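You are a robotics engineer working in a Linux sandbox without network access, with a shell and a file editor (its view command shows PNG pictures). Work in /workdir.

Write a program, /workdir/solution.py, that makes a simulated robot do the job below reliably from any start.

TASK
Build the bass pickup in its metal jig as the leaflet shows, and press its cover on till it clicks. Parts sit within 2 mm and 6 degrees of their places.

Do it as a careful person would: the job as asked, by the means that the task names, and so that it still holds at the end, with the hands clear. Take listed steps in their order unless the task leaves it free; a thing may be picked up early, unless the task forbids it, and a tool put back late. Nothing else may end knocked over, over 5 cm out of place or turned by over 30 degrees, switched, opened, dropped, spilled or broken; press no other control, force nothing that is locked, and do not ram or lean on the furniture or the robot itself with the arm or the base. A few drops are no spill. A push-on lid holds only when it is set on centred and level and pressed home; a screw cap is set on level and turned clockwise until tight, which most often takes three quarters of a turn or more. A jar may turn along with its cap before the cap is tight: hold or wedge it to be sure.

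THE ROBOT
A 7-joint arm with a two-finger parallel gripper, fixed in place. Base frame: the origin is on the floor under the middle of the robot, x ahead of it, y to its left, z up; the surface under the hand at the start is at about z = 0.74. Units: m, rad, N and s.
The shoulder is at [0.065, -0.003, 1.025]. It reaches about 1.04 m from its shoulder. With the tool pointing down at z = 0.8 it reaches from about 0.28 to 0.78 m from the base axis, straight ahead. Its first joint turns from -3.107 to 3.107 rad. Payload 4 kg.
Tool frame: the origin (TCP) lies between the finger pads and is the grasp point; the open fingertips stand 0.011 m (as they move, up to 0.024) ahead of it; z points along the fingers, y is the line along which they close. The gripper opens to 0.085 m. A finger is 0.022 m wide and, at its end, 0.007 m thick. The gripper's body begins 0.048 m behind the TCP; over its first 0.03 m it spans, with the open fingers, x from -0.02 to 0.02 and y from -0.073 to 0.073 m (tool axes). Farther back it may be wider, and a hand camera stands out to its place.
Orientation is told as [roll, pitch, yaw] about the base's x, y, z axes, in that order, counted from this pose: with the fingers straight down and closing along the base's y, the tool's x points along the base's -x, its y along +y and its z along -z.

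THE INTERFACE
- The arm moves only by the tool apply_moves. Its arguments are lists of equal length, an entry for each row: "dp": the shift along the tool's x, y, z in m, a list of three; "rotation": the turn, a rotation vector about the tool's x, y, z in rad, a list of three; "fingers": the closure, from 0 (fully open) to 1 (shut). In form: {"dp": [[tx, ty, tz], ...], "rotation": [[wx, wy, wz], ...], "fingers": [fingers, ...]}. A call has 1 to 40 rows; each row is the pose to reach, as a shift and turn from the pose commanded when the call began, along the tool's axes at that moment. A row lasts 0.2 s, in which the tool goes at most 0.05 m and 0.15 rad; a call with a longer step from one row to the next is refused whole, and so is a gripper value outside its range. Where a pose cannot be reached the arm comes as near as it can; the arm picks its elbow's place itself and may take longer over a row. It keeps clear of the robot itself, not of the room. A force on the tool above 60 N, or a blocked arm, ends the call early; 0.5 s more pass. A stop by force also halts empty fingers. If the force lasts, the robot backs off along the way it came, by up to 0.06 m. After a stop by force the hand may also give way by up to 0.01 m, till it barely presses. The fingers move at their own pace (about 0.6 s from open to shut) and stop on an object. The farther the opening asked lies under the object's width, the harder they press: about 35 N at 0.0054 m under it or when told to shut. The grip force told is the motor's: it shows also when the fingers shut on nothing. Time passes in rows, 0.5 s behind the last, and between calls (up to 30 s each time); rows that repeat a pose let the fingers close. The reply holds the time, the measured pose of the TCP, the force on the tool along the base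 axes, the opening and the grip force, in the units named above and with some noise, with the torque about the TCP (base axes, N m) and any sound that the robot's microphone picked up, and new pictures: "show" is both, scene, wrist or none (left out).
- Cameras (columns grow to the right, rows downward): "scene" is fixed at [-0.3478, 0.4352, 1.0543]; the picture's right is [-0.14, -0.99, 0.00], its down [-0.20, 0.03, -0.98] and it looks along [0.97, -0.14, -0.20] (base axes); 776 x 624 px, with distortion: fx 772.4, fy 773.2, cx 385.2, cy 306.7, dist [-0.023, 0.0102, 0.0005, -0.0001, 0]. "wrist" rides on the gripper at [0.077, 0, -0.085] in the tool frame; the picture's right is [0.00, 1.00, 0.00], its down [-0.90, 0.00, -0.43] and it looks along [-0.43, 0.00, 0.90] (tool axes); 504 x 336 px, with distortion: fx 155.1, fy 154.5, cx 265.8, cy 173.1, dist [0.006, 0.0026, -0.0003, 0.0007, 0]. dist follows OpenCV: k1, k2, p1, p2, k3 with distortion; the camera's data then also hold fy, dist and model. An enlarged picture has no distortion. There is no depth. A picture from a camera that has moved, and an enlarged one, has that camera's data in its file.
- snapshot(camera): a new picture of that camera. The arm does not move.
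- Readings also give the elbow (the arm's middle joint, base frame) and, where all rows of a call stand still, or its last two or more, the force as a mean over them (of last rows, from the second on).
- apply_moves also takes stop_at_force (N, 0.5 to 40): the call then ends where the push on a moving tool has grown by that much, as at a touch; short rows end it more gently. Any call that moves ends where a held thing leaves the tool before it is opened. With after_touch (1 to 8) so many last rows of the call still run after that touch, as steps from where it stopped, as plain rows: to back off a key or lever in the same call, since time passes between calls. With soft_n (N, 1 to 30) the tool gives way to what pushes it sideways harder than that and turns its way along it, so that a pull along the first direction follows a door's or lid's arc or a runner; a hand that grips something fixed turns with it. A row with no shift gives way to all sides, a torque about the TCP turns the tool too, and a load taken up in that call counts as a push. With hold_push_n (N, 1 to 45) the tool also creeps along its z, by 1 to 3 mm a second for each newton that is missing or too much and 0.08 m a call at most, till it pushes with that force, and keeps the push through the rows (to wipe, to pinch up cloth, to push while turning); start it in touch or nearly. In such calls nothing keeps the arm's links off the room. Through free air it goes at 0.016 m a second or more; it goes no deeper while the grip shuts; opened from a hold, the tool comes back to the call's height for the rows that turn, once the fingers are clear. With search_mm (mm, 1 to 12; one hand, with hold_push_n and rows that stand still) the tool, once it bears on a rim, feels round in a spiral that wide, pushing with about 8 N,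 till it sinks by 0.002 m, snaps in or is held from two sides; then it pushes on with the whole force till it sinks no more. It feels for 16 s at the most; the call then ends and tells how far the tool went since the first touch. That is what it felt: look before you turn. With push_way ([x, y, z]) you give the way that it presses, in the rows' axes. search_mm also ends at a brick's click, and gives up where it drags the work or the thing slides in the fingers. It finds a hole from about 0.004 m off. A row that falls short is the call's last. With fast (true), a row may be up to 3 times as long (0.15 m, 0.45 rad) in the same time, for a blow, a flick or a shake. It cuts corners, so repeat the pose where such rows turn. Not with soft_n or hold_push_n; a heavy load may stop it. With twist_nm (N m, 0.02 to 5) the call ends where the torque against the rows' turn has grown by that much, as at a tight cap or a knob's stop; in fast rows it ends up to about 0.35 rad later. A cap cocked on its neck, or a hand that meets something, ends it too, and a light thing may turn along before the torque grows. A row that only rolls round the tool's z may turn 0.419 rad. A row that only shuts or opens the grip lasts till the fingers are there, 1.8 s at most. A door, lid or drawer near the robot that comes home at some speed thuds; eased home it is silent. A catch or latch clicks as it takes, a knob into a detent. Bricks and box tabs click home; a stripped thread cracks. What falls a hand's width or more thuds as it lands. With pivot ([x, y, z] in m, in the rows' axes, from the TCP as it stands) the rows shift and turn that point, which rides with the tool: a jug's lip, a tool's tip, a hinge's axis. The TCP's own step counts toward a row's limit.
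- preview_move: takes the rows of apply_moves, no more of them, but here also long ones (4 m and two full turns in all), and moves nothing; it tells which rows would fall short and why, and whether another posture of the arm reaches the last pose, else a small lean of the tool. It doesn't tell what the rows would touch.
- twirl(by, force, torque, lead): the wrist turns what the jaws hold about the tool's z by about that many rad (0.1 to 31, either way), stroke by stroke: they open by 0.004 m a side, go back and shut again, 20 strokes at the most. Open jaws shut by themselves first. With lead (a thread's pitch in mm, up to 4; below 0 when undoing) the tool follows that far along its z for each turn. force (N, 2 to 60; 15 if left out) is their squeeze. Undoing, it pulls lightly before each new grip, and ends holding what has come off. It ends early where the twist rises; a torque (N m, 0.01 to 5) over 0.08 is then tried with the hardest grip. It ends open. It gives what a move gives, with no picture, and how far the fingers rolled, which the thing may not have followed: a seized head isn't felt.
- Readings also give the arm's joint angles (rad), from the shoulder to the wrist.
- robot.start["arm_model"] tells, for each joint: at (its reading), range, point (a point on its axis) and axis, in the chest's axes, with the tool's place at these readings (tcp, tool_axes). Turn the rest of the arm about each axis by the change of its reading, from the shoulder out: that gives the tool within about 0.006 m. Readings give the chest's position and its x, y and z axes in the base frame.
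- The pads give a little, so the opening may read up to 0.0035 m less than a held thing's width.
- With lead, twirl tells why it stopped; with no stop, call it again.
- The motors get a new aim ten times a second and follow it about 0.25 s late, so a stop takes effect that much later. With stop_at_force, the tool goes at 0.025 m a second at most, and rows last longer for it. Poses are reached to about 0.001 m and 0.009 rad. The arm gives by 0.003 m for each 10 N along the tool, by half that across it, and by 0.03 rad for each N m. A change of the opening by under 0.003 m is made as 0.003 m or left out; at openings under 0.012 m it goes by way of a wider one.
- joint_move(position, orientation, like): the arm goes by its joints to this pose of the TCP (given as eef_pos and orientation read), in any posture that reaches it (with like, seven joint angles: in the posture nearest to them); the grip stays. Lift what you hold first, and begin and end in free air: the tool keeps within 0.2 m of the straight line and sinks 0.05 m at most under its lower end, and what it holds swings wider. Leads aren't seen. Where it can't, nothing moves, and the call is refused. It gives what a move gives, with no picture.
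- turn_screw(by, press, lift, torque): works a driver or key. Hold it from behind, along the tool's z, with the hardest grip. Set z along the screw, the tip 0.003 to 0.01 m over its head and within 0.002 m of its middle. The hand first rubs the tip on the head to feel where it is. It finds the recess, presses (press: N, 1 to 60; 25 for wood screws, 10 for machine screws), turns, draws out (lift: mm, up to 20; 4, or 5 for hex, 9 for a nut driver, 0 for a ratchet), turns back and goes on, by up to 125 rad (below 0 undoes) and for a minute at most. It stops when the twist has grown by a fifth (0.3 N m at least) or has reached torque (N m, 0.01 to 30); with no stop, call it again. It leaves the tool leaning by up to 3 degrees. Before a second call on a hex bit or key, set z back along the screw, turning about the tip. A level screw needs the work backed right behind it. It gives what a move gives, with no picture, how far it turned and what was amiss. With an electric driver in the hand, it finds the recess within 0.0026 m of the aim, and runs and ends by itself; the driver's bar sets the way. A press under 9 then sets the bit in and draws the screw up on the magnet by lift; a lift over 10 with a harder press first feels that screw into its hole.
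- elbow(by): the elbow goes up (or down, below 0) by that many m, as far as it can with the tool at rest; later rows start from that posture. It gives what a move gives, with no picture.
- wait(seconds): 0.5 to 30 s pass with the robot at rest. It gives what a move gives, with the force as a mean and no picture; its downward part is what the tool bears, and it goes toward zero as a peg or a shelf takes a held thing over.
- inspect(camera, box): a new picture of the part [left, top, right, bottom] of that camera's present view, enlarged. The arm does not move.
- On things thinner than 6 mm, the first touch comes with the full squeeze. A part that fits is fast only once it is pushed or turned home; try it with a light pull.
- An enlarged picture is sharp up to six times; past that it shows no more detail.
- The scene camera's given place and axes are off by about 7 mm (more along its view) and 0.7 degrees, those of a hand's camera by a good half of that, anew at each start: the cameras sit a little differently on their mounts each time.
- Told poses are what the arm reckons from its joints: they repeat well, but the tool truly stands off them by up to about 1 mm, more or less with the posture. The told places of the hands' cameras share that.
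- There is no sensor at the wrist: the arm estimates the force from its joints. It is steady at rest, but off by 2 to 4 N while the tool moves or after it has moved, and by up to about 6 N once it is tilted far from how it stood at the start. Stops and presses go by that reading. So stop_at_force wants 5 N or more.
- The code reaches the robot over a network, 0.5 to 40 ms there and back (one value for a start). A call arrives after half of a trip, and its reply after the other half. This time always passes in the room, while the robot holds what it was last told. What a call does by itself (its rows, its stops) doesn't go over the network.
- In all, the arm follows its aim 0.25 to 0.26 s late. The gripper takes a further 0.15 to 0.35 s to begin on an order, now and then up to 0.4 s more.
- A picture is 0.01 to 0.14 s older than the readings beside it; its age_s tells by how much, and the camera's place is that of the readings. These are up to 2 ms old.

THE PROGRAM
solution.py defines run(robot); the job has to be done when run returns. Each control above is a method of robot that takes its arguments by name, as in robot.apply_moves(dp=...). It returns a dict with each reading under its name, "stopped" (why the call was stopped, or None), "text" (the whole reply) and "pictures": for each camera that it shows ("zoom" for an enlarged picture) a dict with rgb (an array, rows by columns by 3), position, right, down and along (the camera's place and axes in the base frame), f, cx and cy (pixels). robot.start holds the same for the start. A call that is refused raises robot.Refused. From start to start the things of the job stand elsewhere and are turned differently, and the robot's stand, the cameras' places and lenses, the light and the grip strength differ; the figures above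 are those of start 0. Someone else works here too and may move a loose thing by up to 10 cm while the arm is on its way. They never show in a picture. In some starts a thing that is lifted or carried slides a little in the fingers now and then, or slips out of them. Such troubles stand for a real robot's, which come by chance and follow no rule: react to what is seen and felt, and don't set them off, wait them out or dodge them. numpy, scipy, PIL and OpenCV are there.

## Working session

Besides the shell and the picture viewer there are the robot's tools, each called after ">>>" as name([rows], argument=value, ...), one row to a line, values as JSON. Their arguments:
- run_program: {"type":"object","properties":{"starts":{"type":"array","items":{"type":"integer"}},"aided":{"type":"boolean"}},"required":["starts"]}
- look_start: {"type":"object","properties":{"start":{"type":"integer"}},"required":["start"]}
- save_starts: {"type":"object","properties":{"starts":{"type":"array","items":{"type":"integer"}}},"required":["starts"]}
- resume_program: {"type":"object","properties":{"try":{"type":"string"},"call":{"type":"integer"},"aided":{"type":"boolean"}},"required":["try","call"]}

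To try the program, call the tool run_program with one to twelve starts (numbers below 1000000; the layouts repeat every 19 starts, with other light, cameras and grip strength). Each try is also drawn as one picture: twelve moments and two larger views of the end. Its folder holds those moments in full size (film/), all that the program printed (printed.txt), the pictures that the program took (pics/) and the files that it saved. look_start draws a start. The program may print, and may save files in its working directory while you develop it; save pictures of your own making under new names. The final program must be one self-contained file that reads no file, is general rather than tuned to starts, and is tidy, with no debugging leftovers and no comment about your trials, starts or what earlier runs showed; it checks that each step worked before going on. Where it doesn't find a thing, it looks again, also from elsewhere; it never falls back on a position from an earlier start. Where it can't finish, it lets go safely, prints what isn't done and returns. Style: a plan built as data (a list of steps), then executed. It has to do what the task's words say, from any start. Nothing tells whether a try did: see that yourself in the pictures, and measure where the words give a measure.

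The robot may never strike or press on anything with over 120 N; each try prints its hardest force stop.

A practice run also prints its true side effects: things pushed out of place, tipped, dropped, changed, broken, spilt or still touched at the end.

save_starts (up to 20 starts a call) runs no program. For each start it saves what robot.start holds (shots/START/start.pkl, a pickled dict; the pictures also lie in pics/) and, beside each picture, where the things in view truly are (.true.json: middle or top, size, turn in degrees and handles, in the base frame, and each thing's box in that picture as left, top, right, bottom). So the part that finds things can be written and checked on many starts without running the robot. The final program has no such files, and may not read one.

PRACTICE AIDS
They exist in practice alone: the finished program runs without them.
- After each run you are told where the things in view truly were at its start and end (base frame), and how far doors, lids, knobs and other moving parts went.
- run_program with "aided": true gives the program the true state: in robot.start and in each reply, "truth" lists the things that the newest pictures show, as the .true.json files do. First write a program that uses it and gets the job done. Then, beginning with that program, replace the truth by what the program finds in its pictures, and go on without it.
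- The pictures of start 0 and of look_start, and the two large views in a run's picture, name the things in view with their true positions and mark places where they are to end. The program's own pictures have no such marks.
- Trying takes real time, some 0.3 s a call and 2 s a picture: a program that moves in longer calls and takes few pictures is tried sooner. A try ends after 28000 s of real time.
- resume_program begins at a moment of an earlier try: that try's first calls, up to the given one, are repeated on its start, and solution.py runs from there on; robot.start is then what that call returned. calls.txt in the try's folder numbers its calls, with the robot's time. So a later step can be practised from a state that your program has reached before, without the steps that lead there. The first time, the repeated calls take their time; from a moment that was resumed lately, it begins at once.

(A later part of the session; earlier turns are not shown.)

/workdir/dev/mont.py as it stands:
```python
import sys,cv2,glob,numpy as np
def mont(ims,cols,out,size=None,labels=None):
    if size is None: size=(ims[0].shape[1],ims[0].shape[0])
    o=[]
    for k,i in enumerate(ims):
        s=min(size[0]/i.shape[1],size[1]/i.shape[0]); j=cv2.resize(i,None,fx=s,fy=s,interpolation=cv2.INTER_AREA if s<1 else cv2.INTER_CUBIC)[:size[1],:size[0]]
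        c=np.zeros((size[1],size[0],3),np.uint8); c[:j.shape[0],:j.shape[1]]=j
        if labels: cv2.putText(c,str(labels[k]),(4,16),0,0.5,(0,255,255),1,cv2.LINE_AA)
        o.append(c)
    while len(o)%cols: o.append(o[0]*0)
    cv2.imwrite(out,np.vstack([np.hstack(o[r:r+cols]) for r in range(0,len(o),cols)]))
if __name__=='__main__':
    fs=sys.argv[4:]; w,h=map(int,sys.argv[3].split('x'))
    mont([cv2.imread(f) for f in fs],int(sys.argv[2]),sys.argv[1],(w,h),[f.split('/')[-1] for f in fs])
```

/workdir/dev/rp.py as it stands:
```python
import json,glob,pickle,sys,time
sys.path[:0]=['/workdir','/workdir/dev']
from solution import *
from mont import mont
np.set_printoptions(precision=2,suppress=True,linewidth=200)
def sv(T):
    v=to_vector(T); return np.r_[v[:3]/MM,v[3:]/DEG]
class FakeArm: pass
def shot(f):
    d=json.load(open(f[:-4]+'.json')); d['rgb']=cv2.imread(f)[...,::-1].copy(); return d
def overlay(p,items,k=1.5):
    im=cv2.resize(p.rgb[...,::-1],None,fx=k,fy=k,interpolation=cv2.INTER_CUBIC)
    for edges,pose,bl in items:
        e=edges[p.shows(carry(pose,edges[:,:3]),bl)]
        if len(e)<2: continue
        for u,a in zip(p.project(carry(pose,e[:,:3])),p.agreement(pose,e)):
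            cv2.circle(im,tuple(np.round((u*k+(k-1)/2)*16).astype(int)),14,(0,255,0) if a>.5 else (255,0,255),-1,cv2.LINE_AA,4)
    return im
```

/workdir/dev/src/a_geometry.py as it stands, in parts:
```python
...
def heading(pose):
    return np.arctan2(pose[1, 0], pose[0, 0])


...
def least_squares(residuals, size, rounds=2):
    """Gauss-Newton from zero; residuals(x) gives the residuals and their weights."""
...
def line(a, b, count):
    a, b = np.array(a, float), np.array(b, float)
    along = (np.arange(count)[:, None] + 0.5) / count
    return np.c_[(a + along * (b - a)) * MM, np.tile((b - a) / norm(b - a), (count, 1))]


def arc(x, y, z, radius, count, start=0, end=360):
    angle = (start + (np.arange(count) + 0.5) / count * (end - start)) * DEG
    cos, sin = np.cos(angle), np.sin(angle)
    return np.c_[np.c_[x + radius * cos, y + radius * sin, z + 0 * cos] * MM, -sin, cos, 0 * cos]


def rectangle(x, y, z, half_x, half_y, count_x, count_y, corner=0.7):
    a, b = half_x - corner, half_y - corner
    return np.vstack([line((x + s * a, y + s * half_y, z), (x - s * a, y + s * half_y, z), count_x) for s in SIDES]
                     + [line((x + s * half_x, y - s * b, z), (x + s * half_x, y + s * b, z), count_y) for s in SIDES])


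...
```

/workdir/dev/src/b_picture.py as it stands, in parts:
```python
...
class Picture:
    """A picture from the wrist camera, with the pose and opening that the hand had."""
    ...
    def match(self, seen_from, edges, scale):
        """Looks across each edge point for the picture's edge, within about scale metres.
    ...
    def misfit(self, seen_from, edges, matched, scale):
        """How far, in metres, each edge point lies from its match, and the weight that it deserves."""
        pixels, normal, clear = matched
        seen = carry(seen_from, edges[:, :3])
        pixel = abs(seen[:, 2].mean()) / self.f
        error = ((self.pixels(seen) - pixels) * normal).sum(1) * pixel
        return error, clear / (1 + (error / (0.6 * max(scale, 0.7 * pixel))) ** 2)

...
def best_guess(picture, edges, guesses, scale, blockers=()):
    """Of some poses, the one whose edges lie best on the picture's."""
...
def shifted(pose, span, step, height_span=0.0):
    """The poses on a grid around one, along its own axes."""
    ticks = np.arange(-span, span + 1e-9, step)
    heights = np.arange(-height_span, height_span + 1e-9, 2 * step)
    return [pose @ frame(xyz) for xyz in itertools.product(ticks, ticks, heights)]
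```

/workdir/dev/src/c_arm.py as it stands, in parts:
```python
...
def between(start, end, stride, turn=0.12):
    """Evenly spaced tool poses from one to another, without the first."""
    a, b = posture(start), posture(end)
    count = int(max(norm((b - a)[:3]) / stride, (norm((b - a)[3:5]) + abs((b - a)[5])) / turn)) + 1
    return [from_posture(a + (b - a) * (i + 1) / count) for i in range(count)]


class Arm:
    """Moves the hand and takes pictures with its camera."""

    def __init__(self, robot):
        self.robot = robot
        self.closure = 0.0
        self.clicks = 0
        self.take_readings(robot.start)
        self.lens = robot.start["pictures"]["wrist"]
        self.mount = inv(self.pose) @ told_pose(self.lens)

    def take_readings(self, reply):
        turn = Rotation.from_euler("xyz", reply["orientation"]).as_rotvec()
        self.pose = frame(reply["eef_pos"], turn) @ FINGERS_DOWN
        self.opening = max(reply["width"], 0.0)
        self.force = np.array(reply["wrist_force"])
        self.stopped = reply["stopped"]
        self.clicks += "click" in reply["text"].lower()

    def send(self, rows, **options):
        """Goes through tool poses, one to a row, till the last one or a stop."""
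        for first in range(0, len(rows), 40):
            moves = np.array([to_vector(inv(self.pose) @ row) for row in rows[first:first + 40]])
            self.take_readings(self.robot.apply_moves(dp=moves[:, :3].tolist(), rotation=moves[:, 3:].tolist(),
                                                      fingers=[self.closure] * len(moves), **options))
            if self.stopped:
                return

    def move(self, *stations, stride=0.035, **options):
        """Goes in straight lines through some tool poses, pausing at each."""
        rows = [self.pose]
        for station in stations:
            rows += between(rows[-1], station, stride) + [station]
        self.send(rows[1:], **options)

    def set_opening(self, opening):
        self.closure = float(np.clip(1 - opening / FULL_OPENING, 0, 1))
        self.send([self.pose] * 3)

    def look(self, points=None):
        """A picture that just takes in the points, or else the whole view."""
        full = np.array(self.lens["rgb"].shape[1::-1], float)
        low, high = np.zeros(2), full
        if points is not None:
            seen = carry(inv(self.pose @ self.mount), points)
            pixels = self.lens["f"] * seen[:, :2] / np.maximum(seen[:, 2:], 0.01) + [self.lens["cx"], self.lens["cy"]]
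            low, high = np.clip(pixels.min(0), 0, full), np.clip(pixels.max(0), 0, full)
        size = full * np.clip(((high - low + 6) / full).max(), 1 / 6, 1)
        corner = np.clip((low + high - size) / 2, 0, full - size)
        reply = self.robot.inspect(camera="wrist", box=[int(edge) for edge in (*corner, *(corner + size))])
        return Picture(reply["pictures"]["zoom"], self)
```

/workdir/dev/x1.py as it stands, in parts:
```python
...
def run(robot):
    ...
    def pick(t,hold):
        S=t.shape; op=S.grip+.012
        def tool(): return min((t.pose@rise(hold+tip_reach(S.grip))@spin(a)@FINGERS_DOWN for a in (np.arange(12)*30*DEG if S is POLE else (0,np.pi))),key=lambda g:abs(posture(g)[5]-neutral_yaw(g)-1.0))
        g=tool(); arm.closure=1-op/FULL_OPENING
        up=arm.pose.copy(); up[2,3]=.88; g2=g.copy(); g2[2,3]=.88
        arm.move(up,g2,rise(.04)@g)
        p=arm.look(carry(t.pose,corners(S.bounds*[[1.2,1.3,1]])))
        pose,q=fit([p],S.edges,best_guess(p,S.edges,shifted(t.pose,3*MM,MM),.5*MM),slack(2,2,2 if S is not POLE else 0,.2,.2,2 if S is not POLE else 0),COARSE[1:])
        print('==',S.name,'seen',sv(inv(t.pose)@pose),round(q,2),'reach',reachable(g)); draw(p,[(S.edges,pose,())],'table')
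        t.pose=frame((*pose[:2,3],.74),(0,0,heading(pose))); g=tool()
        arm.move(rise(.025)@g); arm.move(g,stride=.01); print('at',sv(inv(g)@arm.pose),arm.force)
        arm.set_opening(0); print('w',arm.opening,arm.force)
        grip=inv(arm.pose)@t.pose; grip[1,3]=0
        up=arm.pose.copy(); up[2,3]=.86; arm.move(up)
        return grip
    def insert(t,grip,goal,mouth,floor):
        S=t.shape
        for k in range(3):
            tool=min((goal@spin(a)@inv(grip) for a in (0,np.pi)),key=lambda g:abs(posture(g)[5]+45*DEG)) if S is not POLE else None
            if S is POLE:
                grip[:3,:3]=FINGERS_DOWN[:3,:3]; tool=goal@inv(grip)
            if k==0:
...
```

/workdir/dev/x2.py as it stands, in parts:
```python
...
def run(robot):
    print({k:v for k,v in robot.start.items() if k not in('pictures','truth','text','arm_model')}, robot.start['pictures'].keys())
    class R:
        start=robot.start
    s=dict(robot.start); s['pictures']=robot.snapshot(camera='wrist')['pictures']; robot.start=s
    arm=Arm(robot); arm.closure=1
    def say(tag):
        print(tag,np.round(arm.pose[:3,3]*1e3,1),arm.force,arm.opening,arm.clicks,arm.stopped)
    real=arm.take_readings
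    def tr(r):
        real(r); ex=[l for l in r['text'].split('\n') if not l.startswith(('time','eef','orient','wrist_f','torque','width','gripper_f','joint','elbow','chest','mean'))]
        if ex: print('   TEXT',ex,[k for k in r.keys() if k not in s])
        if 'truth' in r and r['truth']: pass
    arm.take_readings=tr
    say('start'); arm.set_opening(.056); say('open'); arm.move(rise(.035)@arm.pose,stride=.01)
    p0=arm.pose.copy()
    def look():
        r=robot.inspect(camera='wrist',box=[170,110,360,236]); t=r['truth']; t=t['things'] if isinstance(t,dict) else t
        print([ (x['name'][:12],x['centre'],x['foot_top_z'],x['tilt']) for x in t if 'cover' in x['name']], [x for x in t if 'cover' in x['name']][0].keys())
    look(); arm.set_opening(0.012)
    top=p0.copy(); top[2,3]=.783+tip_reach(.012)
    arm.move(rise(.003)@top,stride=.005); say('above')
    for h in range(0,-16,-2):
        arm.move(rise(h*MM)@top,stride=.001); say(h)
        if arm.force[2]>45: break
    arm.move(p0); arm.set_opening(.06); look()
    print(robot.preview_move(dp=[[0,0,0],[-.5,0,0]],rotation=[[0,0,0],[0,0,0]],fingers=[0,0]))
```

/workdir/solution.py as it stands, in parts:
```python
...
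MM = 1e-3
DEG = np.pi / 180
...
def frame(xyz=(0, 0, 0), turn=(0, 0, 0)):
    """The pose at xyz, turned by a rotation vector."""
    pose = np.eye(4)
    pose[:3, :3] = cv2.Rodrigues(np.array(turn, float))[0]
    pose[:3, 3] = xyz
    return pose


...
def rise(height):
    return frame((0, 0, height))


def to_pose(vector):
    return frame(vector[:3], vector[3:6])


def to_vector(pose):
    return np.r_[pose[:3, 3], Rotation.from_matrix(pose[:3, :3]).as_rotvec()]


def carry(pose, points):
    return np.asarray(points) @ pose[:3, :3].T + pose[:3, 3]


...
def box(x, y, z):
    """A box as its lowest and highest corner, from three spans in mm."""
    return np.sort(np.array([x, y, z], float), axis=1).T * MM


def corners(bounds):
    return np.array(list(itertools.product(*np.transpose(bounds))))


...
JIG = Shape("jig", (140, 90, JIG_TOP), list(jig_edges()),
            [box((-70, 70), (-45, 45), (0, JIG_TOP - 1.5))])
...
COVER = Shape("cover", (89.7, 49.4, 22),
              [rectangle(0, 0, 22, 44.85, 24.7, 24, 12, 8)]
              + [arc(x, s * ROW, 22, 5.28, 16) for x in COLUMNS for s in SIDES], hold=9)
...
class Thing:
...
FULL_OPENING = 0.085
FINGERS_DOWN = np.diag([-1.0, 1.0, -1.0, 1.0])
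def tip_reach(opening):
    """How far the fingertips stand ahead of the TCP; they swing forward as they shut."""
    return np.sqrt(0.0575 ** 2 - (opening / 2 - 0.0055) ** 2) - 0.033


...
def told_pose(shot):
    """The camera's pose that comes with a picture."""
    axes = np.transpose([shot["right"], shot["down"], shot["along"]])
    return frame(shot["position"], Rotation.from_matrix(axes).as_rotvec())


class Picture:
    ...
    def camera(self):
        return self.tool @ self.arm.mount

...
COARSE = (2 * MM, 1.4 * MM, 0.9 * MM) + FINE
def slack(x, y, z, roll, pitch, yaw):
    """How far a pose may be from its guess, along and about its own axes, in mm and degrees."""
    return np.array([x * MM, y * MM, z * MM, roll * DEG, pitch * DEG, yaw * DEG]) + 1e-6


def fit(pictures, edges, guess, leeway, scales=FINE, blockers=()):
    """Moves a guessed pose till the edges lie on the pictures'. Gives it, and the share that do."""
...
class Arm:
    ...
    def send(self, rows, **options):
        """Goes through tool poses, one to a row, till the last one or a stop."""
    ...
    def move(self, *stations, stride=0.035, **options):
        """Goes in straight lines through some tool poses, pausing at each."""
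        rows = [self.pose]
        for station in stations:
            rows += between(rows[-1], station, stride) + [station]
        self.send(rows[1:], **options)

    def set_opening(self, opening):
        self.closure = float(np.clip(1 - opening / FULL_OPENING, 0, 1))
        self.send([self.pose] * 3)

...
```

>>> resume_program(try="008_start4", call=247, aided=true)

```text
start 4: the program ran to its end; ended at 329 s after 16 calls; force stops 0; side effects: none; picture: runs/009_start4/film.png
truly, at the start (base frame, m): brass baseplate middle [0.319, 0.562, 0.751], turned -42.0 degrees; grey ferrite bar middle [0.257, 0.369, 0.744], turned -28.0 degrees; wound bobbin middle [0.366, 0.269, 0.746], turned 127.0 degrees; wound bobbin middle [0.217, 0.424, 0.746], turned 32.0 degrees; steel pole piece middle [0.58, 0.181, 0.751], turned 14.0 degrees; steel pole piece middle [0.407, 0.284, 0.751], turned 22.0 degrees; steel pole piece middle [0.437, 0.156, 0.751], turned -66.0 degrees; steel pole piece middle [0.392, 0.519, 0.751], turned 80.0 degrees; steel pole piece middle [0.627, 0.382, 0.751], turned -121.0 degrees; steel pole piece middle [0.256, 0.312, 0.751], turned -130.0 degrees; steel pole piece middle [0.399, 0.152, 0.751], turned -118.0 degrees; steel pole piece middle [0.28, 0.259, 0.751], turned -108.0 degrees; cream bass pickup cover middle [0.53, 0.457, 0.751], turned 155.0 degrees; hand brush middle [0.05, 0.594, 0.889], turned -43.0 degrees; pole block middle [0.501, 0.253, 0.748], turned -45.0 degrees
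truly, at the end (base frame, m): brass baseplate middle [0.433, 0.406, 0.769], turned -45.0 degrees; wound bobbin middle [0.441, 0.414, 0.775], turned 135.0 degrees; wound bobbin middle [0.425, 0.398, 0.775], turned 135.0 degrees; steel pole piece middle [0.421, 0.434, 0.772], turned 76.0 degrees; steel pole piece middle [0.434, 0.42, 0.772], turned 72.0 degrees; steel pole piece middle [0.447, 0.407, 0.772], turned -14.0 degrees; steel pole piece middle [0.461, 0.393, 0.772], turned 101.0 degrees; steel pole piece middle [0.405, 0.418, 0.772], turned -73.0 degrees; steel pole piece middle [0.419, 0.404, 0.772], turned -104.0 degrees; steel pole piece middle [0.432, 0.391, 0.772], turned -74.0 degrees; steel pole piece middle [0.445, 0.378, 0.772], turned -76.0 degrees; cream bass pickup cover middle [0.433, 0.406, 0.772], turned 135.0 degrees; pole block middle [0.501, 0.253, 0.748], turned -45.0 degrees; bass pickup leaflet middle [0.657, 0.566, 0.873], turned -42.0 degrees; hand brush middle [0.05, 0.594, 0.889], turned -43.0 degrees
t_top_z'])
{'stopped': None, 'text': 'every row is in reach', 'every row is in reach': '', 'truth': [{'name': 'brass baseplate', 'centre': [0.433, 0.406, 0.769], 'size': [0.09, 0.049, 0.022], 'yaw': -45.0, 'tilt': 0, 'foot_top_z': [0.758, 0.78]}, {'name': 'grey ferrite bar', 'centre': [0.433, 0.406, 0.765], 'size': [0.06, 0.011, 0.008], 'yaw': -46.0, 'tilt': 0, 'foot_top_z': [0.761, 0.769]}, {'name': 'wound bobbin', 'centre': [0.441, 0.414, 0.775], 'size': [0.084, 0.021, 0.012], 'yaw': 135.0, 'tilt': 0, 'foot_top_z': [0.769, 0.781]}, {'name': 'wound bobbin', 'centre': [0.425, 0.398, 0.775], 'size': [0.084, 0.021, 0.012], 'yaw': 135.0, 'tilt': 0, 'foot_top_z': [0.769, 0.781]}, {'name': 'steel pole piece', 'centre': [0.421, 0.434, 0.772],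 'size': [0.01, 0.01, 0.022], 'yaw': 76.0, 'tilt': 0, 'foot_top_z': [0.761, 0.783]}, {'name': 'steel pole piece', 'centre': [0.434, 0.42, 0.772], 'size': [0.01, 0.01, 0.022], 'yaw': 72.0, 'tilt': 0, 'foot_top_z': [0.761, 0.783]}, {'name': 'steel pole piece', 'centre': [0.447, 0.407, 0.772], 'size': [0.01, 0.01, 0.022], 'yaw': -14.0, 'tilt': 0, 'foot_top_z': [0.761, 0.783]}, {'name': 'steel pole piece', 'centre': [0.461, 0.393, 0.772], 'size': [0.01, 0.01, 0.022], 'yaw': 101.0, 'tilt': 0, 'foot_top_z': [0.761, 0.783]}, {'name': 'steel pole piece', 'centre': [0.405, 0.418, 0.772], 'size': [0.01, 0.01, 0.022], 'yaw': -73.0, 'tilt': 0, 'foot_top_z': [0.761, 0.783]}, {'name': 'steel pole piece', 'centre': [0.419, 0.404, 0.772], 'size': [0.01, 0.01, 0.022], 'yaw': -104.0, 'tilt': 0, 'foot_top_z': [0.761, 0.783]}, {'name': 'steel pole piece', 'centre': [0.432, 0.391, 0.772], 'size': [0.01, 0.01, 0.022], 'yaw': -74.0, 'tilt': 0, 'foot_top_z': [0.761, 0.783]}, {'name': 'steel pole piece', 'centre': [0.445, 0.378, 0.772], 'size': [0.01, 0.01, 0.022], 'yaw': -76.0, 'tilt': 0, 'foot_top_z': [0.761, 0.783]}, {'name': 'cream bass pickup cover', 'centre': [0.433, 0.406, 0.772], 'size': [0.09, 0.049, 0.022], 'yaw': 135.0, 'tilt': 0, 'foot_top_z': [0.761, 0.783]}, {'name': 'pole block', 'centre': [0.501, 0.253, 0.748], 'size': [0.072, 0.15, 0.016], 'yaw': -45.0, 'tilt': 0, 'foot_top_z': [0.74, 0.756]}, {'name': 'bass pickup leaflet', 'centre': [0.657, 0.566, 0.873], 'size': [0.42, 0.193, 0.265], 'yaw': -42.0, 'tilt': 0, 'foot_top_z': [0.74, 1.005]}, {'name': 'hand brush', 'centre': [0.05, 0.594, 0.889], 'size': [0.284, 0.036, 0.078], 'yaw': -43.0, 'tilt': 0, 'foot_top_z': [0.85, 0.928], 'handles': [[-0.013, 0.652, 0.913]]}], 'pictures': {}}
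```

```bash
cd /workdir && head -n -1 runs/009_start4/printed.txt | cut -c1-600; python3 dev/mont.py v/a.png 2 756x498 runs/009_start4/pics/*zoom.png
```

```text
{'stopped': None, 'time': 306.8, 'eef_pos': [0.4337, 0.4054, 0.7929], 'orientation': [0.009, -0.004, -0.787], 'wrist_force': [-2.5, -2.2, 6.0], 'torque': [-0.05, -0.22, 0.18], 'width': 0.0493, 'gripper_force': 41.2, 'joint angles': [0.833, 0.833, 0.01, 1.452, -0.005, 0.85, 1.532], 'elbow': [0.2738, 0.2259, 1.3079], "joints allow a turn about the tool's z of": [5.411, -2.269], 'chest position': [-0.0001, 0.0001, 1.0249], 'chest axes': [[1.0, 0.0, 0.0001], [0.0, 1.0, 0.0001], [-0.0001, -0.0001, 1.0]]} dict_keys([])
start [433.7 405.4 792.9] [-2.5 -2.2  6. ] 0.0493 0 None
open [433.7 405.4 793. ] [-0.8 -0.3  0.7] 0.056 0 None
[('cream bass p', [0.433, 0.406, 0.774], [0.762, 0.786], 1)] dict_keys(['name', 'centre', 'size', 'yaw', 'tilt', 'foot_top_z'])
above [432.5 405.8 810.1] [-1.1  0.5  1.2] 0.0116 0 None
0 [433.9 405.1 809. ] [-2.6  0.1  3.7] 0.0116 0 None
-2 [433.9 405.2 808.9] [-2.9 -2.3  8.9] 0.0119 0 None
-4 [434.3 405.6 808.5] [-3.4 -3.6 16.4] 0.0125 0 None
-6 [434.5 405.9 808.1] [-4.4 -4.4 22.7] 0.0128 0 None
-8 [436.  408.1 807.5] [-3.4 -5.8 36.1] 0.0107 0 None
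-10 [435.6 407.8 807.2] [-4.4 -7.  52.5] 0.0116 0 None
   TEXT ['heard: snap', 'stopped in row 2: the held thing left the tool; the commanded pose is now the measured one'] ['heard', 'stopped in row 2']
[('cream bass p', [0.433, 0.406, 0.772], [0.761, 0.783], 0)] dict_keys(['name', 'centre', 'size', 'yaw', 'tilt', 'foot_top_z'])
```

View /workdir/v/a.png

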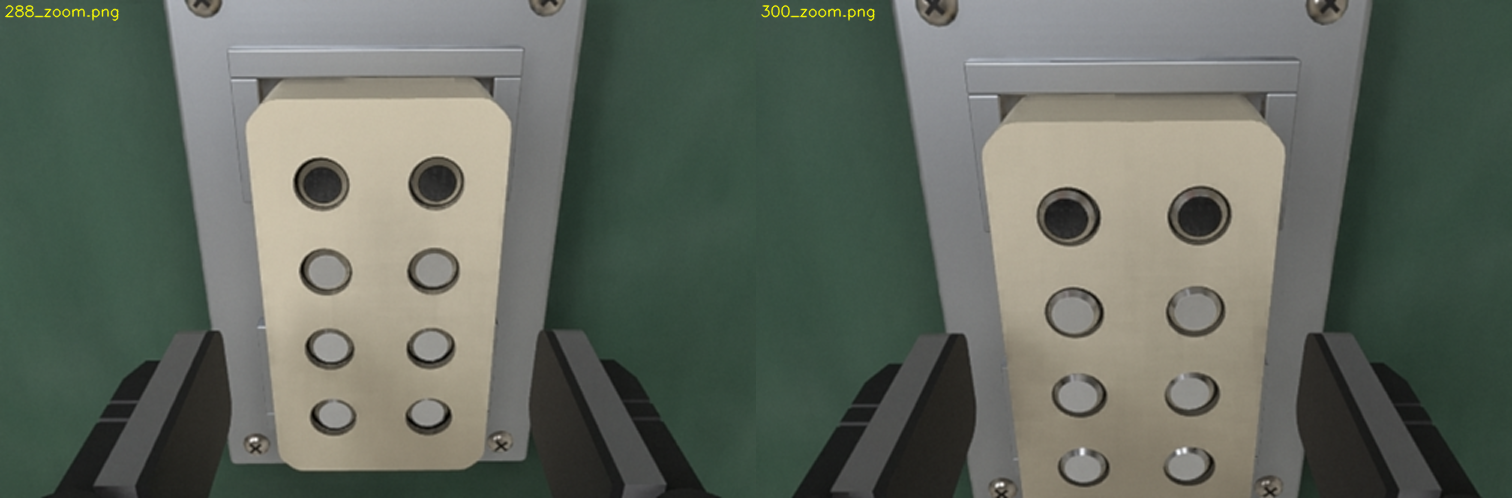

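```bash
cd /workdir && python3 - <<'E'
s=open('dev/x2.py').read()
s=s[:s.index("    look(); arm.set_opening(0.012)")]+'''    arm.set_opening(0)
    top=p0.copy(); top[2,3]=.7835+tip_reach(0)
    arm.move(rise(.003)@top,stride=.005); say('above')
    for n in (8,12,16,20,24,28,32,36,40):
        arm.send([arm.pose]*10,hold_push_n=n); say(n)
    arm.move(p0); say('up'); arm.move(p0); arm.set_opening(.06); look()
    print(robot.preview_move(dp=[[0,0,0],[-.9,0,0]],rotation=[[0,0,0],[0,0,0]],fingers=[0,0])['text'])
    print(robot.preview_move(dp=[[0,0,0]]*2,rotation=[[0,0,-1.5],[0,0,-3]],fingers=[0,0])['text'])
    r=robot.inspect(camera='wrist',box=[0,0,504,336]); print({k:v for k,v in r['pictures']['zoom'].items() if k!='rgb'})
'''
open('dev/x2.py','w').write(s)
E
cat dev/src/[a-d]_*.py dev/x2.py > solution.py
```

```text
(no output)
```

>>> resume_program(try="008_start4", call=247, aided=true)

```text
start 4: the program ran to its end; ended at 339 s after 21 calls; force stops 0; side effects: none; picture: runs/010_start4/film.png
truly, at the start (base frame, m): brass baseplate middle [0.319, 0.562, 0.751], turned -42.0 degrees; grey ferrite bar middle [0.257, 0.369, 0.744], turned -28.0 degrees; wound bobbin middle [0.366, 0.269, 0.746], turned 127.0 degrees; wound bobbin middle [0.217, 0.424, 0.746], turned 32.0 degrees; steel pole piece middle [0.58, 0.181, 0.751], turned 14.0 degrees; steel pole piece middle [0.407, 0.284, 0.751], turned 22.0 degrees; steel pole piece middle [0.437, 0.156, 0.751], turned -66.0 degrees; steel pole piece middle [0.392, 0.519, 0.751], turned 80.0 degrees; steel pole piece middle [0.627, 0.382, 0.751], turned -121.0 degrees; steel pole piece middle [0.256, 0.312, 0.751], turned -130.0 degrees; steel pole piece middle [0.399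, 0.152, 0.751], turned -118.0 degrees; steel pole piece middle [0.28, 0.259, 0.751], turned -108.0 degrees; cream bass pickup cover middle [0.53, 0.457, 0.751], turned 155.0 degrees; hand brush middle [0.05, 0.594, 0.889], turned -43.0 degrees; pole block middle [0.501, 0.253, 0.748], turned -45.0 degrees
truly, at the end (base frame, m): brass baseplate middle [0.433, 0.406, 0.769], turned -45.0 degrees; wound bobbin middle [0.441, 0.414, 0.775], turned 135.0 degrees; wound bobbin middle [0.426, 0.398, 0.775], turned 135.0 degrees; steel pole piece middle [0.421, 0.434, 0.772], turned 76.0 degrees; steel pole piece middle [0.435, 0.421, 0.772], turned 72.0 degrees; steel pole piece middle [0.448, 0.407, 0.772], turned -14.0 degrees; steel pole piece middle [0.461, 0.394, 0.772], turned 104.0 degrees; steel pole piece middle [0.406, 0.418, 0.772], turned -72.0 degrees; steel pole piece middle [0.419, 0.405, 0.772], turned -104.0 degrees; steel pole piece middle [0.433, 0.391, 0.772], turned -74.0 degrees; steel pole piece middle [0.446, 0.378, 0.772], turned -75.0 degrees; cream bass pickup cover middle [0.433, 0.406, 0.774], turned 136.0 degrees; pole block middle [0.501, 0.253, 0.748], turned -45.0 degrees; bass pickup leaflet middle [0.657, 0.566, 0.873], turned -42.0 degrees; hand brush middle [0.05, 0.594, 0.889], turned -43.0 degrees
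{'stopped': None, 'time': 306.8, 'eef_pos': [0.4337, 0.4054, 0.7929], 'orientation': [0.009, -0.004, -0.787], 'wrist_force': [-2.5, -2.2, 6.0], 'torque': [-0.05, -0.22, 0.18], 'width': 0.0493, 'gripper_force': 41.2, 'joint angles': [0.833, 0.833, 0.01, 1.452, -0.005, 0.85, 1.532], 'elbow': [0.2738, 0.2259, 1.3079], "joints allow a turn about the tool's z of": [5.411, -2.269], 'chest position': [-0.0001, 0.0001, 1.0249], 'chest axes': [[1.0, 0.0, 0.0001], [0.0, 1.0, 0.0001], [-0.0001, -0.0001, 1.0]]} dict_keys([])
start [433.7 405.4 792.9] [-2.5 -2.2  6. ] 0.0493 0 None
open [433.7 405.4 793. ] [-0.8 -0.3  0.7] 0.056 0 None
above [433.4 405.2 810. ] [-0.8  1.2  0.6] 0.0 0 None
8 [433.4 406.  808.7] [-2.9 -1.1  9.2] 0.0 0 None
12 [433.5 406.  808.6] [-2.4 -1.9 12.4] 0.0 0 None
16 [433.6 406.1 808.6] [-3.4 -2.9 15.1] 0.0 0 None
20 [433.6 406.1 808.5] [-4.9 -4.2 20.6] 0.0 0 None
24 [433.6 406.2 808.4] [-5.6 -5.2 23.8] 0.0 0 None
28 [433.9 405.8 808.1] [-6.9 -6.2 27.6] 0.0 0 None
32 [433.9 405.8 808. ] [-8.3 -7.6 34.1] 0.0 0 None
36 [433.9 405.7 808. ] [-8.4 -7.  35.3] 0.0 0 None
40 [433.9 405.8 808. ] [-9.7 -9.5 40.3] 0.0 0 None
up [434.4 405.9 808.6] [-1.8 -0.7 12.6] 0.0 0 None
[('cream bass p', [0.433, 0.406, 0.774], [0.762, 0.785], 1)] dict_keys(['name', 'centre', 'size', 'yaw', 'tilt', 'foot_top_z'])
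would fall short: row 2 (row 2: joint 4 at its end (1 is at the shoulder); short by 0.391 m and 0.0 rad; no clear posture reaches the last pose from here)
would fall short: row 2 (row 2: joint 7 at its end (1 is at the shoulder); short by 0.0 m and 0.611 rad; another posture of the arm reaches the last pose)
{'position': array([0.38, 0.46, 0.9 ]), 'right': array([0.71, 0.71, 0.  ]), 'down': array([ 0.64, -0.64,  0.43]), 'along': array([ 0.31, -0.31, -0.9 ]), 'f': 154.2, 'cx': 260.9, 'cy': 170.5, 'age_s': 0.03}
```

```bash
cd /workdir && tail -n +2 runs/010_start4/printed.txt | cut -c1-400 | head -24
```

```text
start [433.7 405.4 792.9] [-2.5 -2.2  6. ] 0.0493 0 None
open [433.7 405.4 793. ] [-0.8 -0.3  0.7] 0.056 0 None
above [433.4 405.2 810. ] [-0.8  1.2  0.6] 0.0 0 None
8 [433.4 406.  808.7] [-2.9 -1.1  9.2] 0.0 0 None
12 [433.5 406.  808.6] [-2.4 -1.9 12.4] 0.0 0 None
16 [433.6 406.1 808.6] [-3.4 -2.9 15.1] 0.0 0 None
20 [433.6 406.1 808.5] [-4.9 -4.2 20.6] 0.0 0 None
24 [433.6 406.2 808.4] [-5.6 -5.2 23.8] 0.0 0 None
28 [433.9 405.8 808.1] [-6.9 -6.2 27.6] 0.0 0 None
32 [433.9 405.8 808. ] [-8.3 -7.6 34.1] 0.0 0 None
36 [433.9 405.7 808. ] [-8.4 -7.  35.3] 0.0 0 None
40 [433.9 405.8 808. ] [-9.7 -9.5 40.3] 0.0 0 None
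up [434.4 405.9 808.6] [-1.8 -0.7 12.6] 0.0 0 None
[('cream bass p', [0.433, 0.406, 0.774], [0.762, 0.785], 1)] dict_keys(['name', 'centre', 'size', 'yaw', 'tilt', 'foot_top_z'])
would fall short: row 2 (row 2: joint 4 at its end (1 is at the shoulder); short by 0.391 m and 0.0 rad; no clear posture reaches the last pose from here)
would fall short: row 2 (row 2: joint 7 at its end (1 is at the shoulder); short by 0.0 m and 0.611 rad; another posture of the arm reaches the last pose)
{'position': array([0.38, 0.46, 0.9 ]), 'right': array([0.71, 0.71, 0.  ]), 'down': array([ 0.64, -0.64,  0.43]), 'along': array([ 0.31, -0.31, -0.9 ]), 'f': 154.2, 'cx': 260.9, 'cy': 170.5, 'age_s': 0.03}
```

```bash
cd /workdir && python3 - <<'E'
f='dev/src/c_arm.py'; s=open(f).read()
a=s.index('class Arm'); b=s.index('    def look(')
s=s[:a]+'''class Arm:
    """Moves the hand and takes pictures with its camera."""

    def __init__(self, robot):
        self.robot = robot
        self.closure = 0.0
        self.heard = []
        self.take_readings(robot.start)
        self.aim = self.pose                    # the commanded pose, from which a call's rows count
        self.lens = robot.start["pictures"]["wrist"]
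        self.mount = inv(self.pose) @ told_pose(self.lens)

    def take_readings(self, reply):
        turn = Rotation.from_euler("xyz", reply["orientation"]).as_rotvec()
        self.pose = frame(reply["eef_pos"], turn) @ FINGERS_DOWN
        self.opening = max(reply["width"], 0.0)
        self.force = np.array(reply["wrist_force"])
        self.stopped = reply["stopped"]
        if "heard" in reply:
            self.heard.append(str(reply["heard"]))

    def send(self, rows, in_touch=False, **options):
        """Goes through tool poses, one to a row, till the last one or a stop."""
        for first in range(0, len(rows), 40):
            batch = rows[first:first + 40]
            moves = np.array([to_vector(inv(self.aim) @ row) for row in batch])
            reply = self.robot.apply_moves(dp=moves[:, :3].tolist(), rotation=moves[:, 3:].tolist(),
                                           fingers=[self.closure] * len(moves), **options)
            self.take_readings(reply)
            lag = to_vector(inv(batch[-1]) @ self.pose)
            strayed = not in_touch and (norm(lag[:3]) > 2.5 * MM or norm(lag[3:]) > DEG)
            if self.stopped or strayed or "now the measured one" in reply["text"]:
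                self.aim = self.pose
                return
            self.aim = batch[-1] if in_touch else batch[-1] @ to_pose(lag / 5)

    def move(self, *stations, stride=0.035, **options):
        """Goes in straight lines through some tool poses, pausing at each."""
        rows = [self.aim]
        for station in stations:
            rows += between(rows[-1], station, stride) + [station]
        self.send(rows[1:], **options)

    def set_opening(self, opening):
        self.closure = float(np.clip(1 - opening / FULL_OPENING, 0, 1))
        self.send([self.aim] * 3, in_touch=True)

'''+s[b:]
open(f,'w').write(s)
E
cat > dev/x2.py <<'E'

# ---- experiment
np.set_printoptions(precision=2,suppress=True,linewidth=200)
def sv(T):
    v=to_vector(T); return np.r_[v[:3]/MM,v[3:]/DEG]
def run(robot):
    s=dict(robot.start); s['pictures']=robot.snapshot(camera='wrist')['pictures']; robot.start=s
    arm=Arm(robot); arm.closure=1; arm.mount=arm.mount@to_pose(np.array([1.57,2.1,15.57,2.78,-4.12,8.73])*1e-3)
    J=frame((.43328,.40522,.73945),(0,0,-45.47*DEG))
    grip=[inv(arm.pose)@J@rise(.020+.019)]
    def see(held=True,guess=None):
        p=arm.look(carry(J,corners(box((-62,62),(-35,35),(18,42)))))
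        g=arm.pose@grip[0] if held else guess
        pose,q=fit([p],COVER.edges,g,slack(2,2,2,2,2,2),COARSE[1:])
        reg,q2=fit([p],JIG.edges,J,slack(.5,.5,.2,0,0,.1),blockers=[Thing(COVER,pose)])
        print('   cover in jig',sv(inv(reg@rise(.018))@pose),round(q,2),round(q2,2))
        if held: grip[0]=inv(arm.pose)@pose
        return pose,reg
    def say(tag):
        print(tag,sv(inv(J)@arm.pose)[:3],'F',J[:3,:3].T@arm.force,arm.opening,arm.heard,arm.stopped)
    pose,reg=see()
    tool=reg@rise(.018)@inv(grip[0])
    arm.move(rise(.008)@tool,stride=.002,in_touch=True); say('8'); see()
    f0=arm.force.copy(); off=np.zeros(3)
    for h in (6,5,4,3,2,1,0,-2,-4,-6,-8,-10,-13,-16):
        d=(arm.force-f0)*[1,1,0]; off+=d*.15*MM*(norm(d)>2)
        arm.move(frame(off+[0,0,h*MM])@tool,stride=.001,in_touch=True); say(h)
        if h in(4,0,-6) or arm.heard: see()
        if arm.heard or arm.force[2]>28: break
    arm.move(rise(.001)@arm.pose,stride=.004,in_touch=True); say('relax'); pose,reg=see()
    arm.set_opening(.056); arm.move(rise(.03)@arm.pose,stride=.01); say('up'); see(False,pose)
E
cat dev/src/[a-d]_*.py dev/x2.py > solution.py
```

```text
(no output)
```

>>> resume_program(try="008_start4", call=246, aided=true)

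```text
start 4: the program ran to its end; ended at 326 s after 25 calls; force stops 0; side effects: none; picture: runs/011_start4/film.png
truly, at the start (base frame, m): brass baseplate middle [0.319, 0.562, 0.751], turned -42.0 degrees; grey ferrite bar middle [0.257, 0.369, 0.744], turned -28.0 degrees; wound bobbin middle [0.366, 0.269, 0.746], turned 127.0 degrees; wound bobbin middle [0.217, 0.424, 0.746], turned 32.0 degrees; steel pole piece middle [0.58, 0.181, 0.751], turned 14.0 degrees; steel pole piece middle [0.407, 0.284, 0.751], turned 22.0 degrees; steel pole piece middle [0.437, 0.156, 0.751], turned -66.0 degrees; steel pole piece middle [0.392, 0.519, 0.751], turned 80.0 degrees; steel pole piece middle [0.627, 0.382, 0.751], turned -121.0 degrees; steel pole piece middle [0.256, 0.312, 0.751], turned -130.0 degrees; steel pole piece middle [0.399, 0.152, 0.751], turned -118.0 degrees; steel pole piece middle [0.28, 0.259, 0.751], turned -108.0 degrees; cream bass pickup cover middle [0.53, 0.457, 0.751], turned 155.0 degrees; hand brush middle [0.05, 0.594, 0.889], turned -43.0 degrees; pole block middle [0.501, 0.253, 0.748], turned -45.0 degrees
truly, at the end (base frame, m): brass baseplate middle [0.433, 0.406, 0.769], turned -45.0 degrees; wound bobbin middle [0.441, 0.414, 0.775], turned 135.0 degrees; wound bobbin middle [0.426, 0.399, 0.775], turned 135.0 degrees; steel pole piece middle [0.421, 0.434, 0.772], turned 76.0 degrees; steel pole piece middle [0.434, 0.421, 0.772], turned 72.0 degrees; steel pole piece middle [0.448, 0.407, 0.772], turned -14.0 degrees; steel pole piece middle [0.461, 0.394, 0.772], turned 104.0 degrees; steel pole piece middle [0.406, 0.418, 0.772], turned -72.0 degrees; steel pole piece middle [0.419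, 0.405, 0.772], turned -104.0 degrees; steel pole piece middle [0.432, 0.392, 0.772], turned -74.0 degrees; steel pole piece middle [0.446, 0.378, 0.772], turned -76.0 degrees; cream bass pickup cover middle [0.433, 0.406, 0.773], turned 135.0 degrees; pole block middle [0.501, 0.253, 0.748], turned -45.0 degrees; bass pickup leaflet middle [0.657, 0.566, 0.873], turned -42.0 degrees; hand brush middle [0.05, 0.594, 0.889], turned -43.0 degrees
   cover in jig [ 0.59 -0.55 21.13  0.08 -0.08 -0.37] 0.88 0.75
8 [ 0.24  0.5  55.95] F [ 0.22 -0.92  0.5 ] 0.0493 [] None
   cover in jig [-0.22  0.45  7.42  0.25 -0.12  0.11] 0.77 0.74
6 [ 0.09  0.5  54.15] F [-0.28 -0.85  0.2 ] 0.0493 [] None
5 [ 0.24  0.64 53.75] F [ 0.08 -0.78  0.5 ] 0.0493 [] None
4 [ 0.31  0.71 53.75] F [ 0.22 -1.06  1.9 ] 0.0493 [] None
   cover in jig [-0.12  0.93  5.13  0.33  0.09  0.19] 0.78 0.71
3 [ 0.31  0.71 53.65] F [ 0.23 -1.91  3.7 ] 0.0493 [] None
2 [ 0.31  0.71 53.65] F [ 0.31 -2.83  5.5 ] 0.0493 [] None
1 [ 0.38  0.64 53.55] F [ 0.31 -3.67  7.1 ] 0.0493 [] None
0 [ 0.38  0.64 53.55] F [ 1.16 -3.1   8.6 ] 0.0493 [] None
   cover in jig [-0.14  1.02  4.98  0.83  0.04  0.1 ] 0.8 0.68
-2 [ 0.38  0.64 53.45] F [ 0.59 -2.82 11.5 ] 0.0493 [] None
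-4 [ 0.38  0.64 53.45] F [ 0.67 -4.03 14.9 ] 0.0493 [] None
-6 [ 0.38  0.64 53.45] F [ 0.75 -5.23 18.2 ] 0.0493 [] None
   cover in jig [-0.12  1.17  4.87  1.    0.05  0.09] 0.79 0.67
-8 [ 0.38  0.64 53.35] F [-0.1  -5.09 20.9 ] 0.0493 [] None
-10 [ 0.38  0.5  53.25] F [ 0.82 -5.58 24.2 ] 0.0493 [] None
-13 [ 0.31  0.57 52.65] F [-0.02 -6.29 29.2 ] 0.0493 [] None
relax [-0.05  0.49 53.75] F [ 0.57 -1.13  2.3 ] 0.0493 [] None
   cover in jig [-0.14  1.03  5.45  1.8  -0.03 -0.  ] 0.78 0.7
up [-0.34  1.34 83.45] F [-0.56 -0.71  0.5 ] 0.056 [] None
   cover in jig [ 0.06  0.44  4.41 -0.05 -0.08  0.04] 0.89 0.58
```

```bash
cd /workdir && tail -2 runs/011_start4/calls.txt; python3 - <<'E'
s=open('dev/x2.py').read()
s=s[:s.index("    pose,reg=see()\n    tool=")]+'''    arm.closure=1-.056/.085
    pose,reg=see(False,J@rise(.0224))
    arm.set_opening(0)
    tool=J@rise(.018+.0044+.022+tip_reach(0))@FINGERS_DOWN
    arm.move(rise(.003)@tool,stride=.005)
    f0=arm.force.copy(); off=np.zeros(3)
    for h in range(0,-30,-2):
        d=(arm.force-f0)*[1,1,0]; off+=d*.3*MM*(norm(d)>1.5)
        arm.move(frame(off+[0,0,h*MM])@tool,stride=.001,in_touch=True); say(h)
        if arm.heard or arm.force[2]>38: break
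    print(off)
    arm.move(rise(.001)@arm.pose,stride=.004,in_touch=True); say('relax')
    arm.move(rise(.03)@arm.pose,stride=.01); arm.set_opening(.06); say('up'); see(False,pose)
'''
open('dev/x3.py','w').write(s)
E
cat dev/src/[a-d]_*.py dev/x3.py > solution.py
```

```text
270 326.1 s apply_moves
271 326.1 s inspect
```

>>> resume_program(try="011_start4", call=271, aided=true)

```text
start 4: the program ran to its end; ended at 346 s after 17 calls; force stops 0; side effects: none; picture: runs/012_start4/film.png
truly, at the start (base frame, m): brass baseplate middle [0.319, 0.562, 0.751], turned -42.0 degrees; grey ferrite bar middle [0.257, 0.369, 0.744], turned -28.0 degrees; wound bobbin middle [0.366, 0.269, 0.746], turned 127.0 degrees; wound bobbin middle [0.217, 0.424, 0.746], turned 32.0 degrees; steel pole piece middle [0.58, 0.181, 0.751], turned 14.0 degrees; steel pole piece middle [0.407, 0.284, 0.751], turned 22.0 degrees; steel pole piece middle [0.437, 0.156, 0.751], turned -66.0 degrees; steel pole piece middle [0.392, 0.519, 0.751], turned 80.0 degrees; steel pole piece middle [0.627, 0.382, 0.751], turned -121.0 degrees; steel pole piece middle [0.256, 0.312, 0.751], turned -130.0 degrees; steel pole piece middle [0.399, 0.152, 0.751], turned -118.0 degrees; steel pole piece middle [0.28, 0.259, 0.751], turned -108.0 degrees; cream bass pickup cover middle [0.53, 0.457, 0.751], turned 155.0 degrees; hand brush middle [0.05, 0.594, 0.889], turned -43.0 degrees; pole block middle [0.501, 0.253, 0.748], turned -45.0 degrees
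truly, at the end (base frame, m): brass baseplate middle [0.433, 0.406, 0.769], turned -45.0 degrees; wound bobbin middle [0.441, 0.414, 0.775], turned 135.0 degrees; wound bobbin middle [0.426, 0.399, 0.775], turned 135.0 degrees; steel pole piece middle [0.421, 0.434, 0.772], turned 76.0 degrees; steel pole piece middle [0.434, 0.421, 0.772], turned 72.0 degrees; steel pole piece middle [0.448, 0.407, 0.772], turned -14.0 degrees; steel pole piece middle [0.461, 0.394, 0.772], turned 104.0 degrees; steel pole piece middle [0.406, 0.418, 0.772], turned -72.0 degrees; steel pole piece middle [0.419, 0.405, 0.772], turned -104.0 degrees; steel pole piece middle [0.432, 0.392, 0.772], turned -74.0 degrees; steel pole piece middle [0.446, 0.378, 0.772], turned -76.0 degrees; cream bass pickup cover middle [0.433, 0.406, 0.772], turned 135.0 degrees; pole block middle [0.501, 0.253, 0.748], turned -45.0 degrees; bass pickup leaflet middle [0.657, 0.566, 0.873], turned -42.0 degrees; hand brush middle [0.05, 0.594, 0.889], turned -43.0 degrees
   cover in jig [ 0.08  0.41  4.48 -0.23 -0.16  0.03] 0.9 0.6
0 [-0.19  0.35 68.95] F [-0.5   0.63  3.1 ] 0.0 [] None
-2 [-0.19  0.35 68.85] F [-0.42 -0.57  6.8 ] 0.0 [] None
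-4 [-0.19  0.35 68.85] F [-1.13 -0.15  8.  ] 0.0 [] None
-6 [-0.05  0.35 68.75] F [-0.98 -1.42 11.4 ] 0.0 [] None
-8 [-0.12  0.28 68.65] F [-0.13 -1.7  14.3 ] 0.0 [] None
-10 [-0.12  0.28 68.55] F [-0.83 -2.13 17.2 ] 0.0 [] None
-12 [-0.12  0.28 68.55] F [-0.75 -3.33 20.4 ] 0.0 [] None
-14 [-0.11  0.14 68.45] F [-0.41 -1.7  22.9 ] 0.0 [] None
-16 [-0.4  -0.   67.45] F [-0.84 -1.28 24.2 ] 0.0 ['snap'] None
[-0. -0.  0.]
relax [-0.54 -0.15 67.85] F [-0.35 -0.22  2.4 ] 0.0 ['snap'] None
up [-0.82 -0.01 97.55] F [-1.14  0.56  0.3 ] 0.0603 ['snap'] None
   cover in jig [ 0.04  0.51  3.46 -0.26 -0.28  0.03] 0.81 0.64
```

```bash
cd /workdir && python3 - <<'E'
import cv2,glob,json,sys
sys.path.insert(0,'dev')
from mont import mont
F=sorted(glob.glob('runs/008_start4/pics/*_zoom.png'))
print(len(F))
def crop(i,x,y,r=70):
    im=cv2.imread(F[i]); im=(255*(im/255.)**.7).astype('uint8'); return cv2.resize(im[max(0,y-r):y+r,x-r:x+r],None,fx=2.7,fy=2.7,interpolation=cv2.INTER_CUBIC)
ims=[crop(24+4*k,254,160,70) for k in (0,2,4,6)]+[crop(25+4*k,254,175,100) for k in (0,2,4,6)]
mont(ims,4,'v/a.png',(380,380))
E
```

```text
60
```

View /workdir/v/a.png

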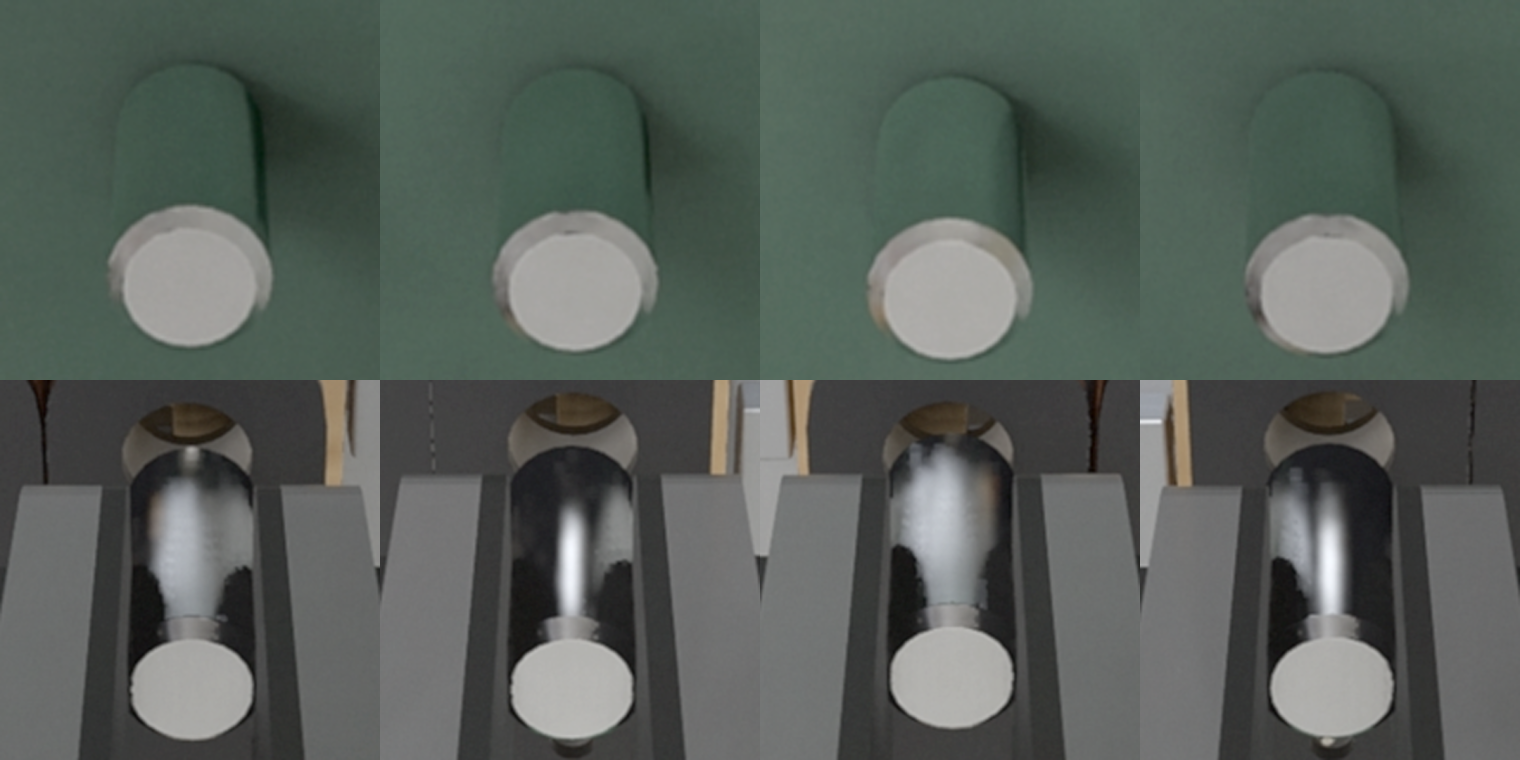

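```bash
cd /workdir && cat > dev/u2.py <<'E'
from rp import *
F=sorted(glob.glob('runs/008_start4/pics/*_zoom.png'))
a=FakeArm(); M0=frame((.077,0,-.085))@np.array([[0,-.9036,-.4284,0],[1,0,0,0],[0,-.4284,.9036,0],[0,0,0,1]])
a.mount=M0@to_pose(np.array([1.57,2.1,15.57,2.78,-4.12,8.73])*1e-3)
def pic(i,op):
    d=shot(F[i]); a.pose=told_pose(d)@inv(M0); a.opening=op; return Picture(d,a)
def pole(d): return np.vstack([arc(0,0,22,d[0],24),arc(0,0,22-d[1],d[2],14,100,260),arc(0,0,d[3],d[4],12,120,240)])
def pfit(model,d,V,fixed,lee):
    d=np.array(d,float); n=len(d)
    for sig in (.4,.3,.2,.12,.12):
        ob=[p.match(inv(p.camera)@T,model(d),sig*MM) for p,T in V]
        def res(x):
            E=model(d+x[:n]*1e3); R,W=zip(*[p.misfit(inv(p.camera)@T@to_pose(x[n+6*j:][:6]),E,o,sig*MM) for j,((p,T),o) in enumerate(zip(V,ob))])
            return np.r_[np.concatenate(R)/1e-4,x[:n]/np.where(fixed,1e-7,1),x[n:]/np.tile(lee,len(V))],np.r_[np.concatenate(W),np.ones(len(x))]
        x=least_squares(res,n+6*len(V)); d+=x[:n]*1e3; V=[(p,T@to_pose(x[n+6*j:][:6])) for j,(p,T) in enumerate(V)]
    print(d,[round(T[2,3]*1e3,2) for p,T in V]); return d,V
V=[]
for k in range(8):
    p=pic(24+4*k,.0215); g=frame((*p.tool[:2,3],.7398),(0,0,heading(p.tool@FINGERS_DOWN)))
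    E=pole([3.9,.9,4.75,0,4.75]); T,q=fit([p],E,best_guess(p,E,shifted(g,3*MM,.5*MM),.3*MM),slack(1,1,0,0,0,0)); V.append((p,T))
d,V=pfit(pole,[3.9,.9,4.75,0,4.75],V,[0,0,0,0,0],slack(1,1,.02,0,0,0))
d,V=pfit(pole,[3.9,.9,4.75,0,4.75],V,[0,0,1,0,1],slack(1,1,1,0,0,0))
ims=[overlay(p,[(pole(d),T,())],3)[200:700,500:1000] for p,T in V[:2]]
def bar(d): return np.vstack([rectangle(0,0,d[2],d[0],d[1],30,10),line((-d[0],-4.5,0),(-d[0],4.5,0),8)])
p=pic(12,.0226); g=frame((*p.tool[:2,3],.7398),(0,0,heading(p.tool@FINGERS_DOWN))); E=bar([30,5.3,8])
T,q=fit([p],E,best_guess(p,E,shifted(g,3*MM,.5*MM),.3*MM),slack(1,1,0,0,0,1)); d,V=pfit(bar,[30,5.3,8],[(p,T)],[0,0,1],slack(1,1,.02,0,0,1))
ims+=[overlay(p,[(bar(d),T,())],1.5)[:,130:630] for p,T in V]
mont(ims,3,'v/a.png')
E
python3 dev/u2.py
```

```text
[3.83 0.95 4.83 0.25 4.72] [np.float64(739.8), np.float64(739.8), np.float64(739.8), np.float64(739.8), np.float64(739.8), np.float64(739.8), np.float64(739.8), np.float64(739.8)]
[3.8  1.05 4.75 0.61 4.75] [np.float64(740.98), np.float64(740.99), np.float64(740.65), np.float64(740.79), np.float64(741.09), np.float64(740.83), np.float64(740.81), np.float64(740.64)]
[29.62  5.36  8.  ] [np.float64(739.8)]
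```

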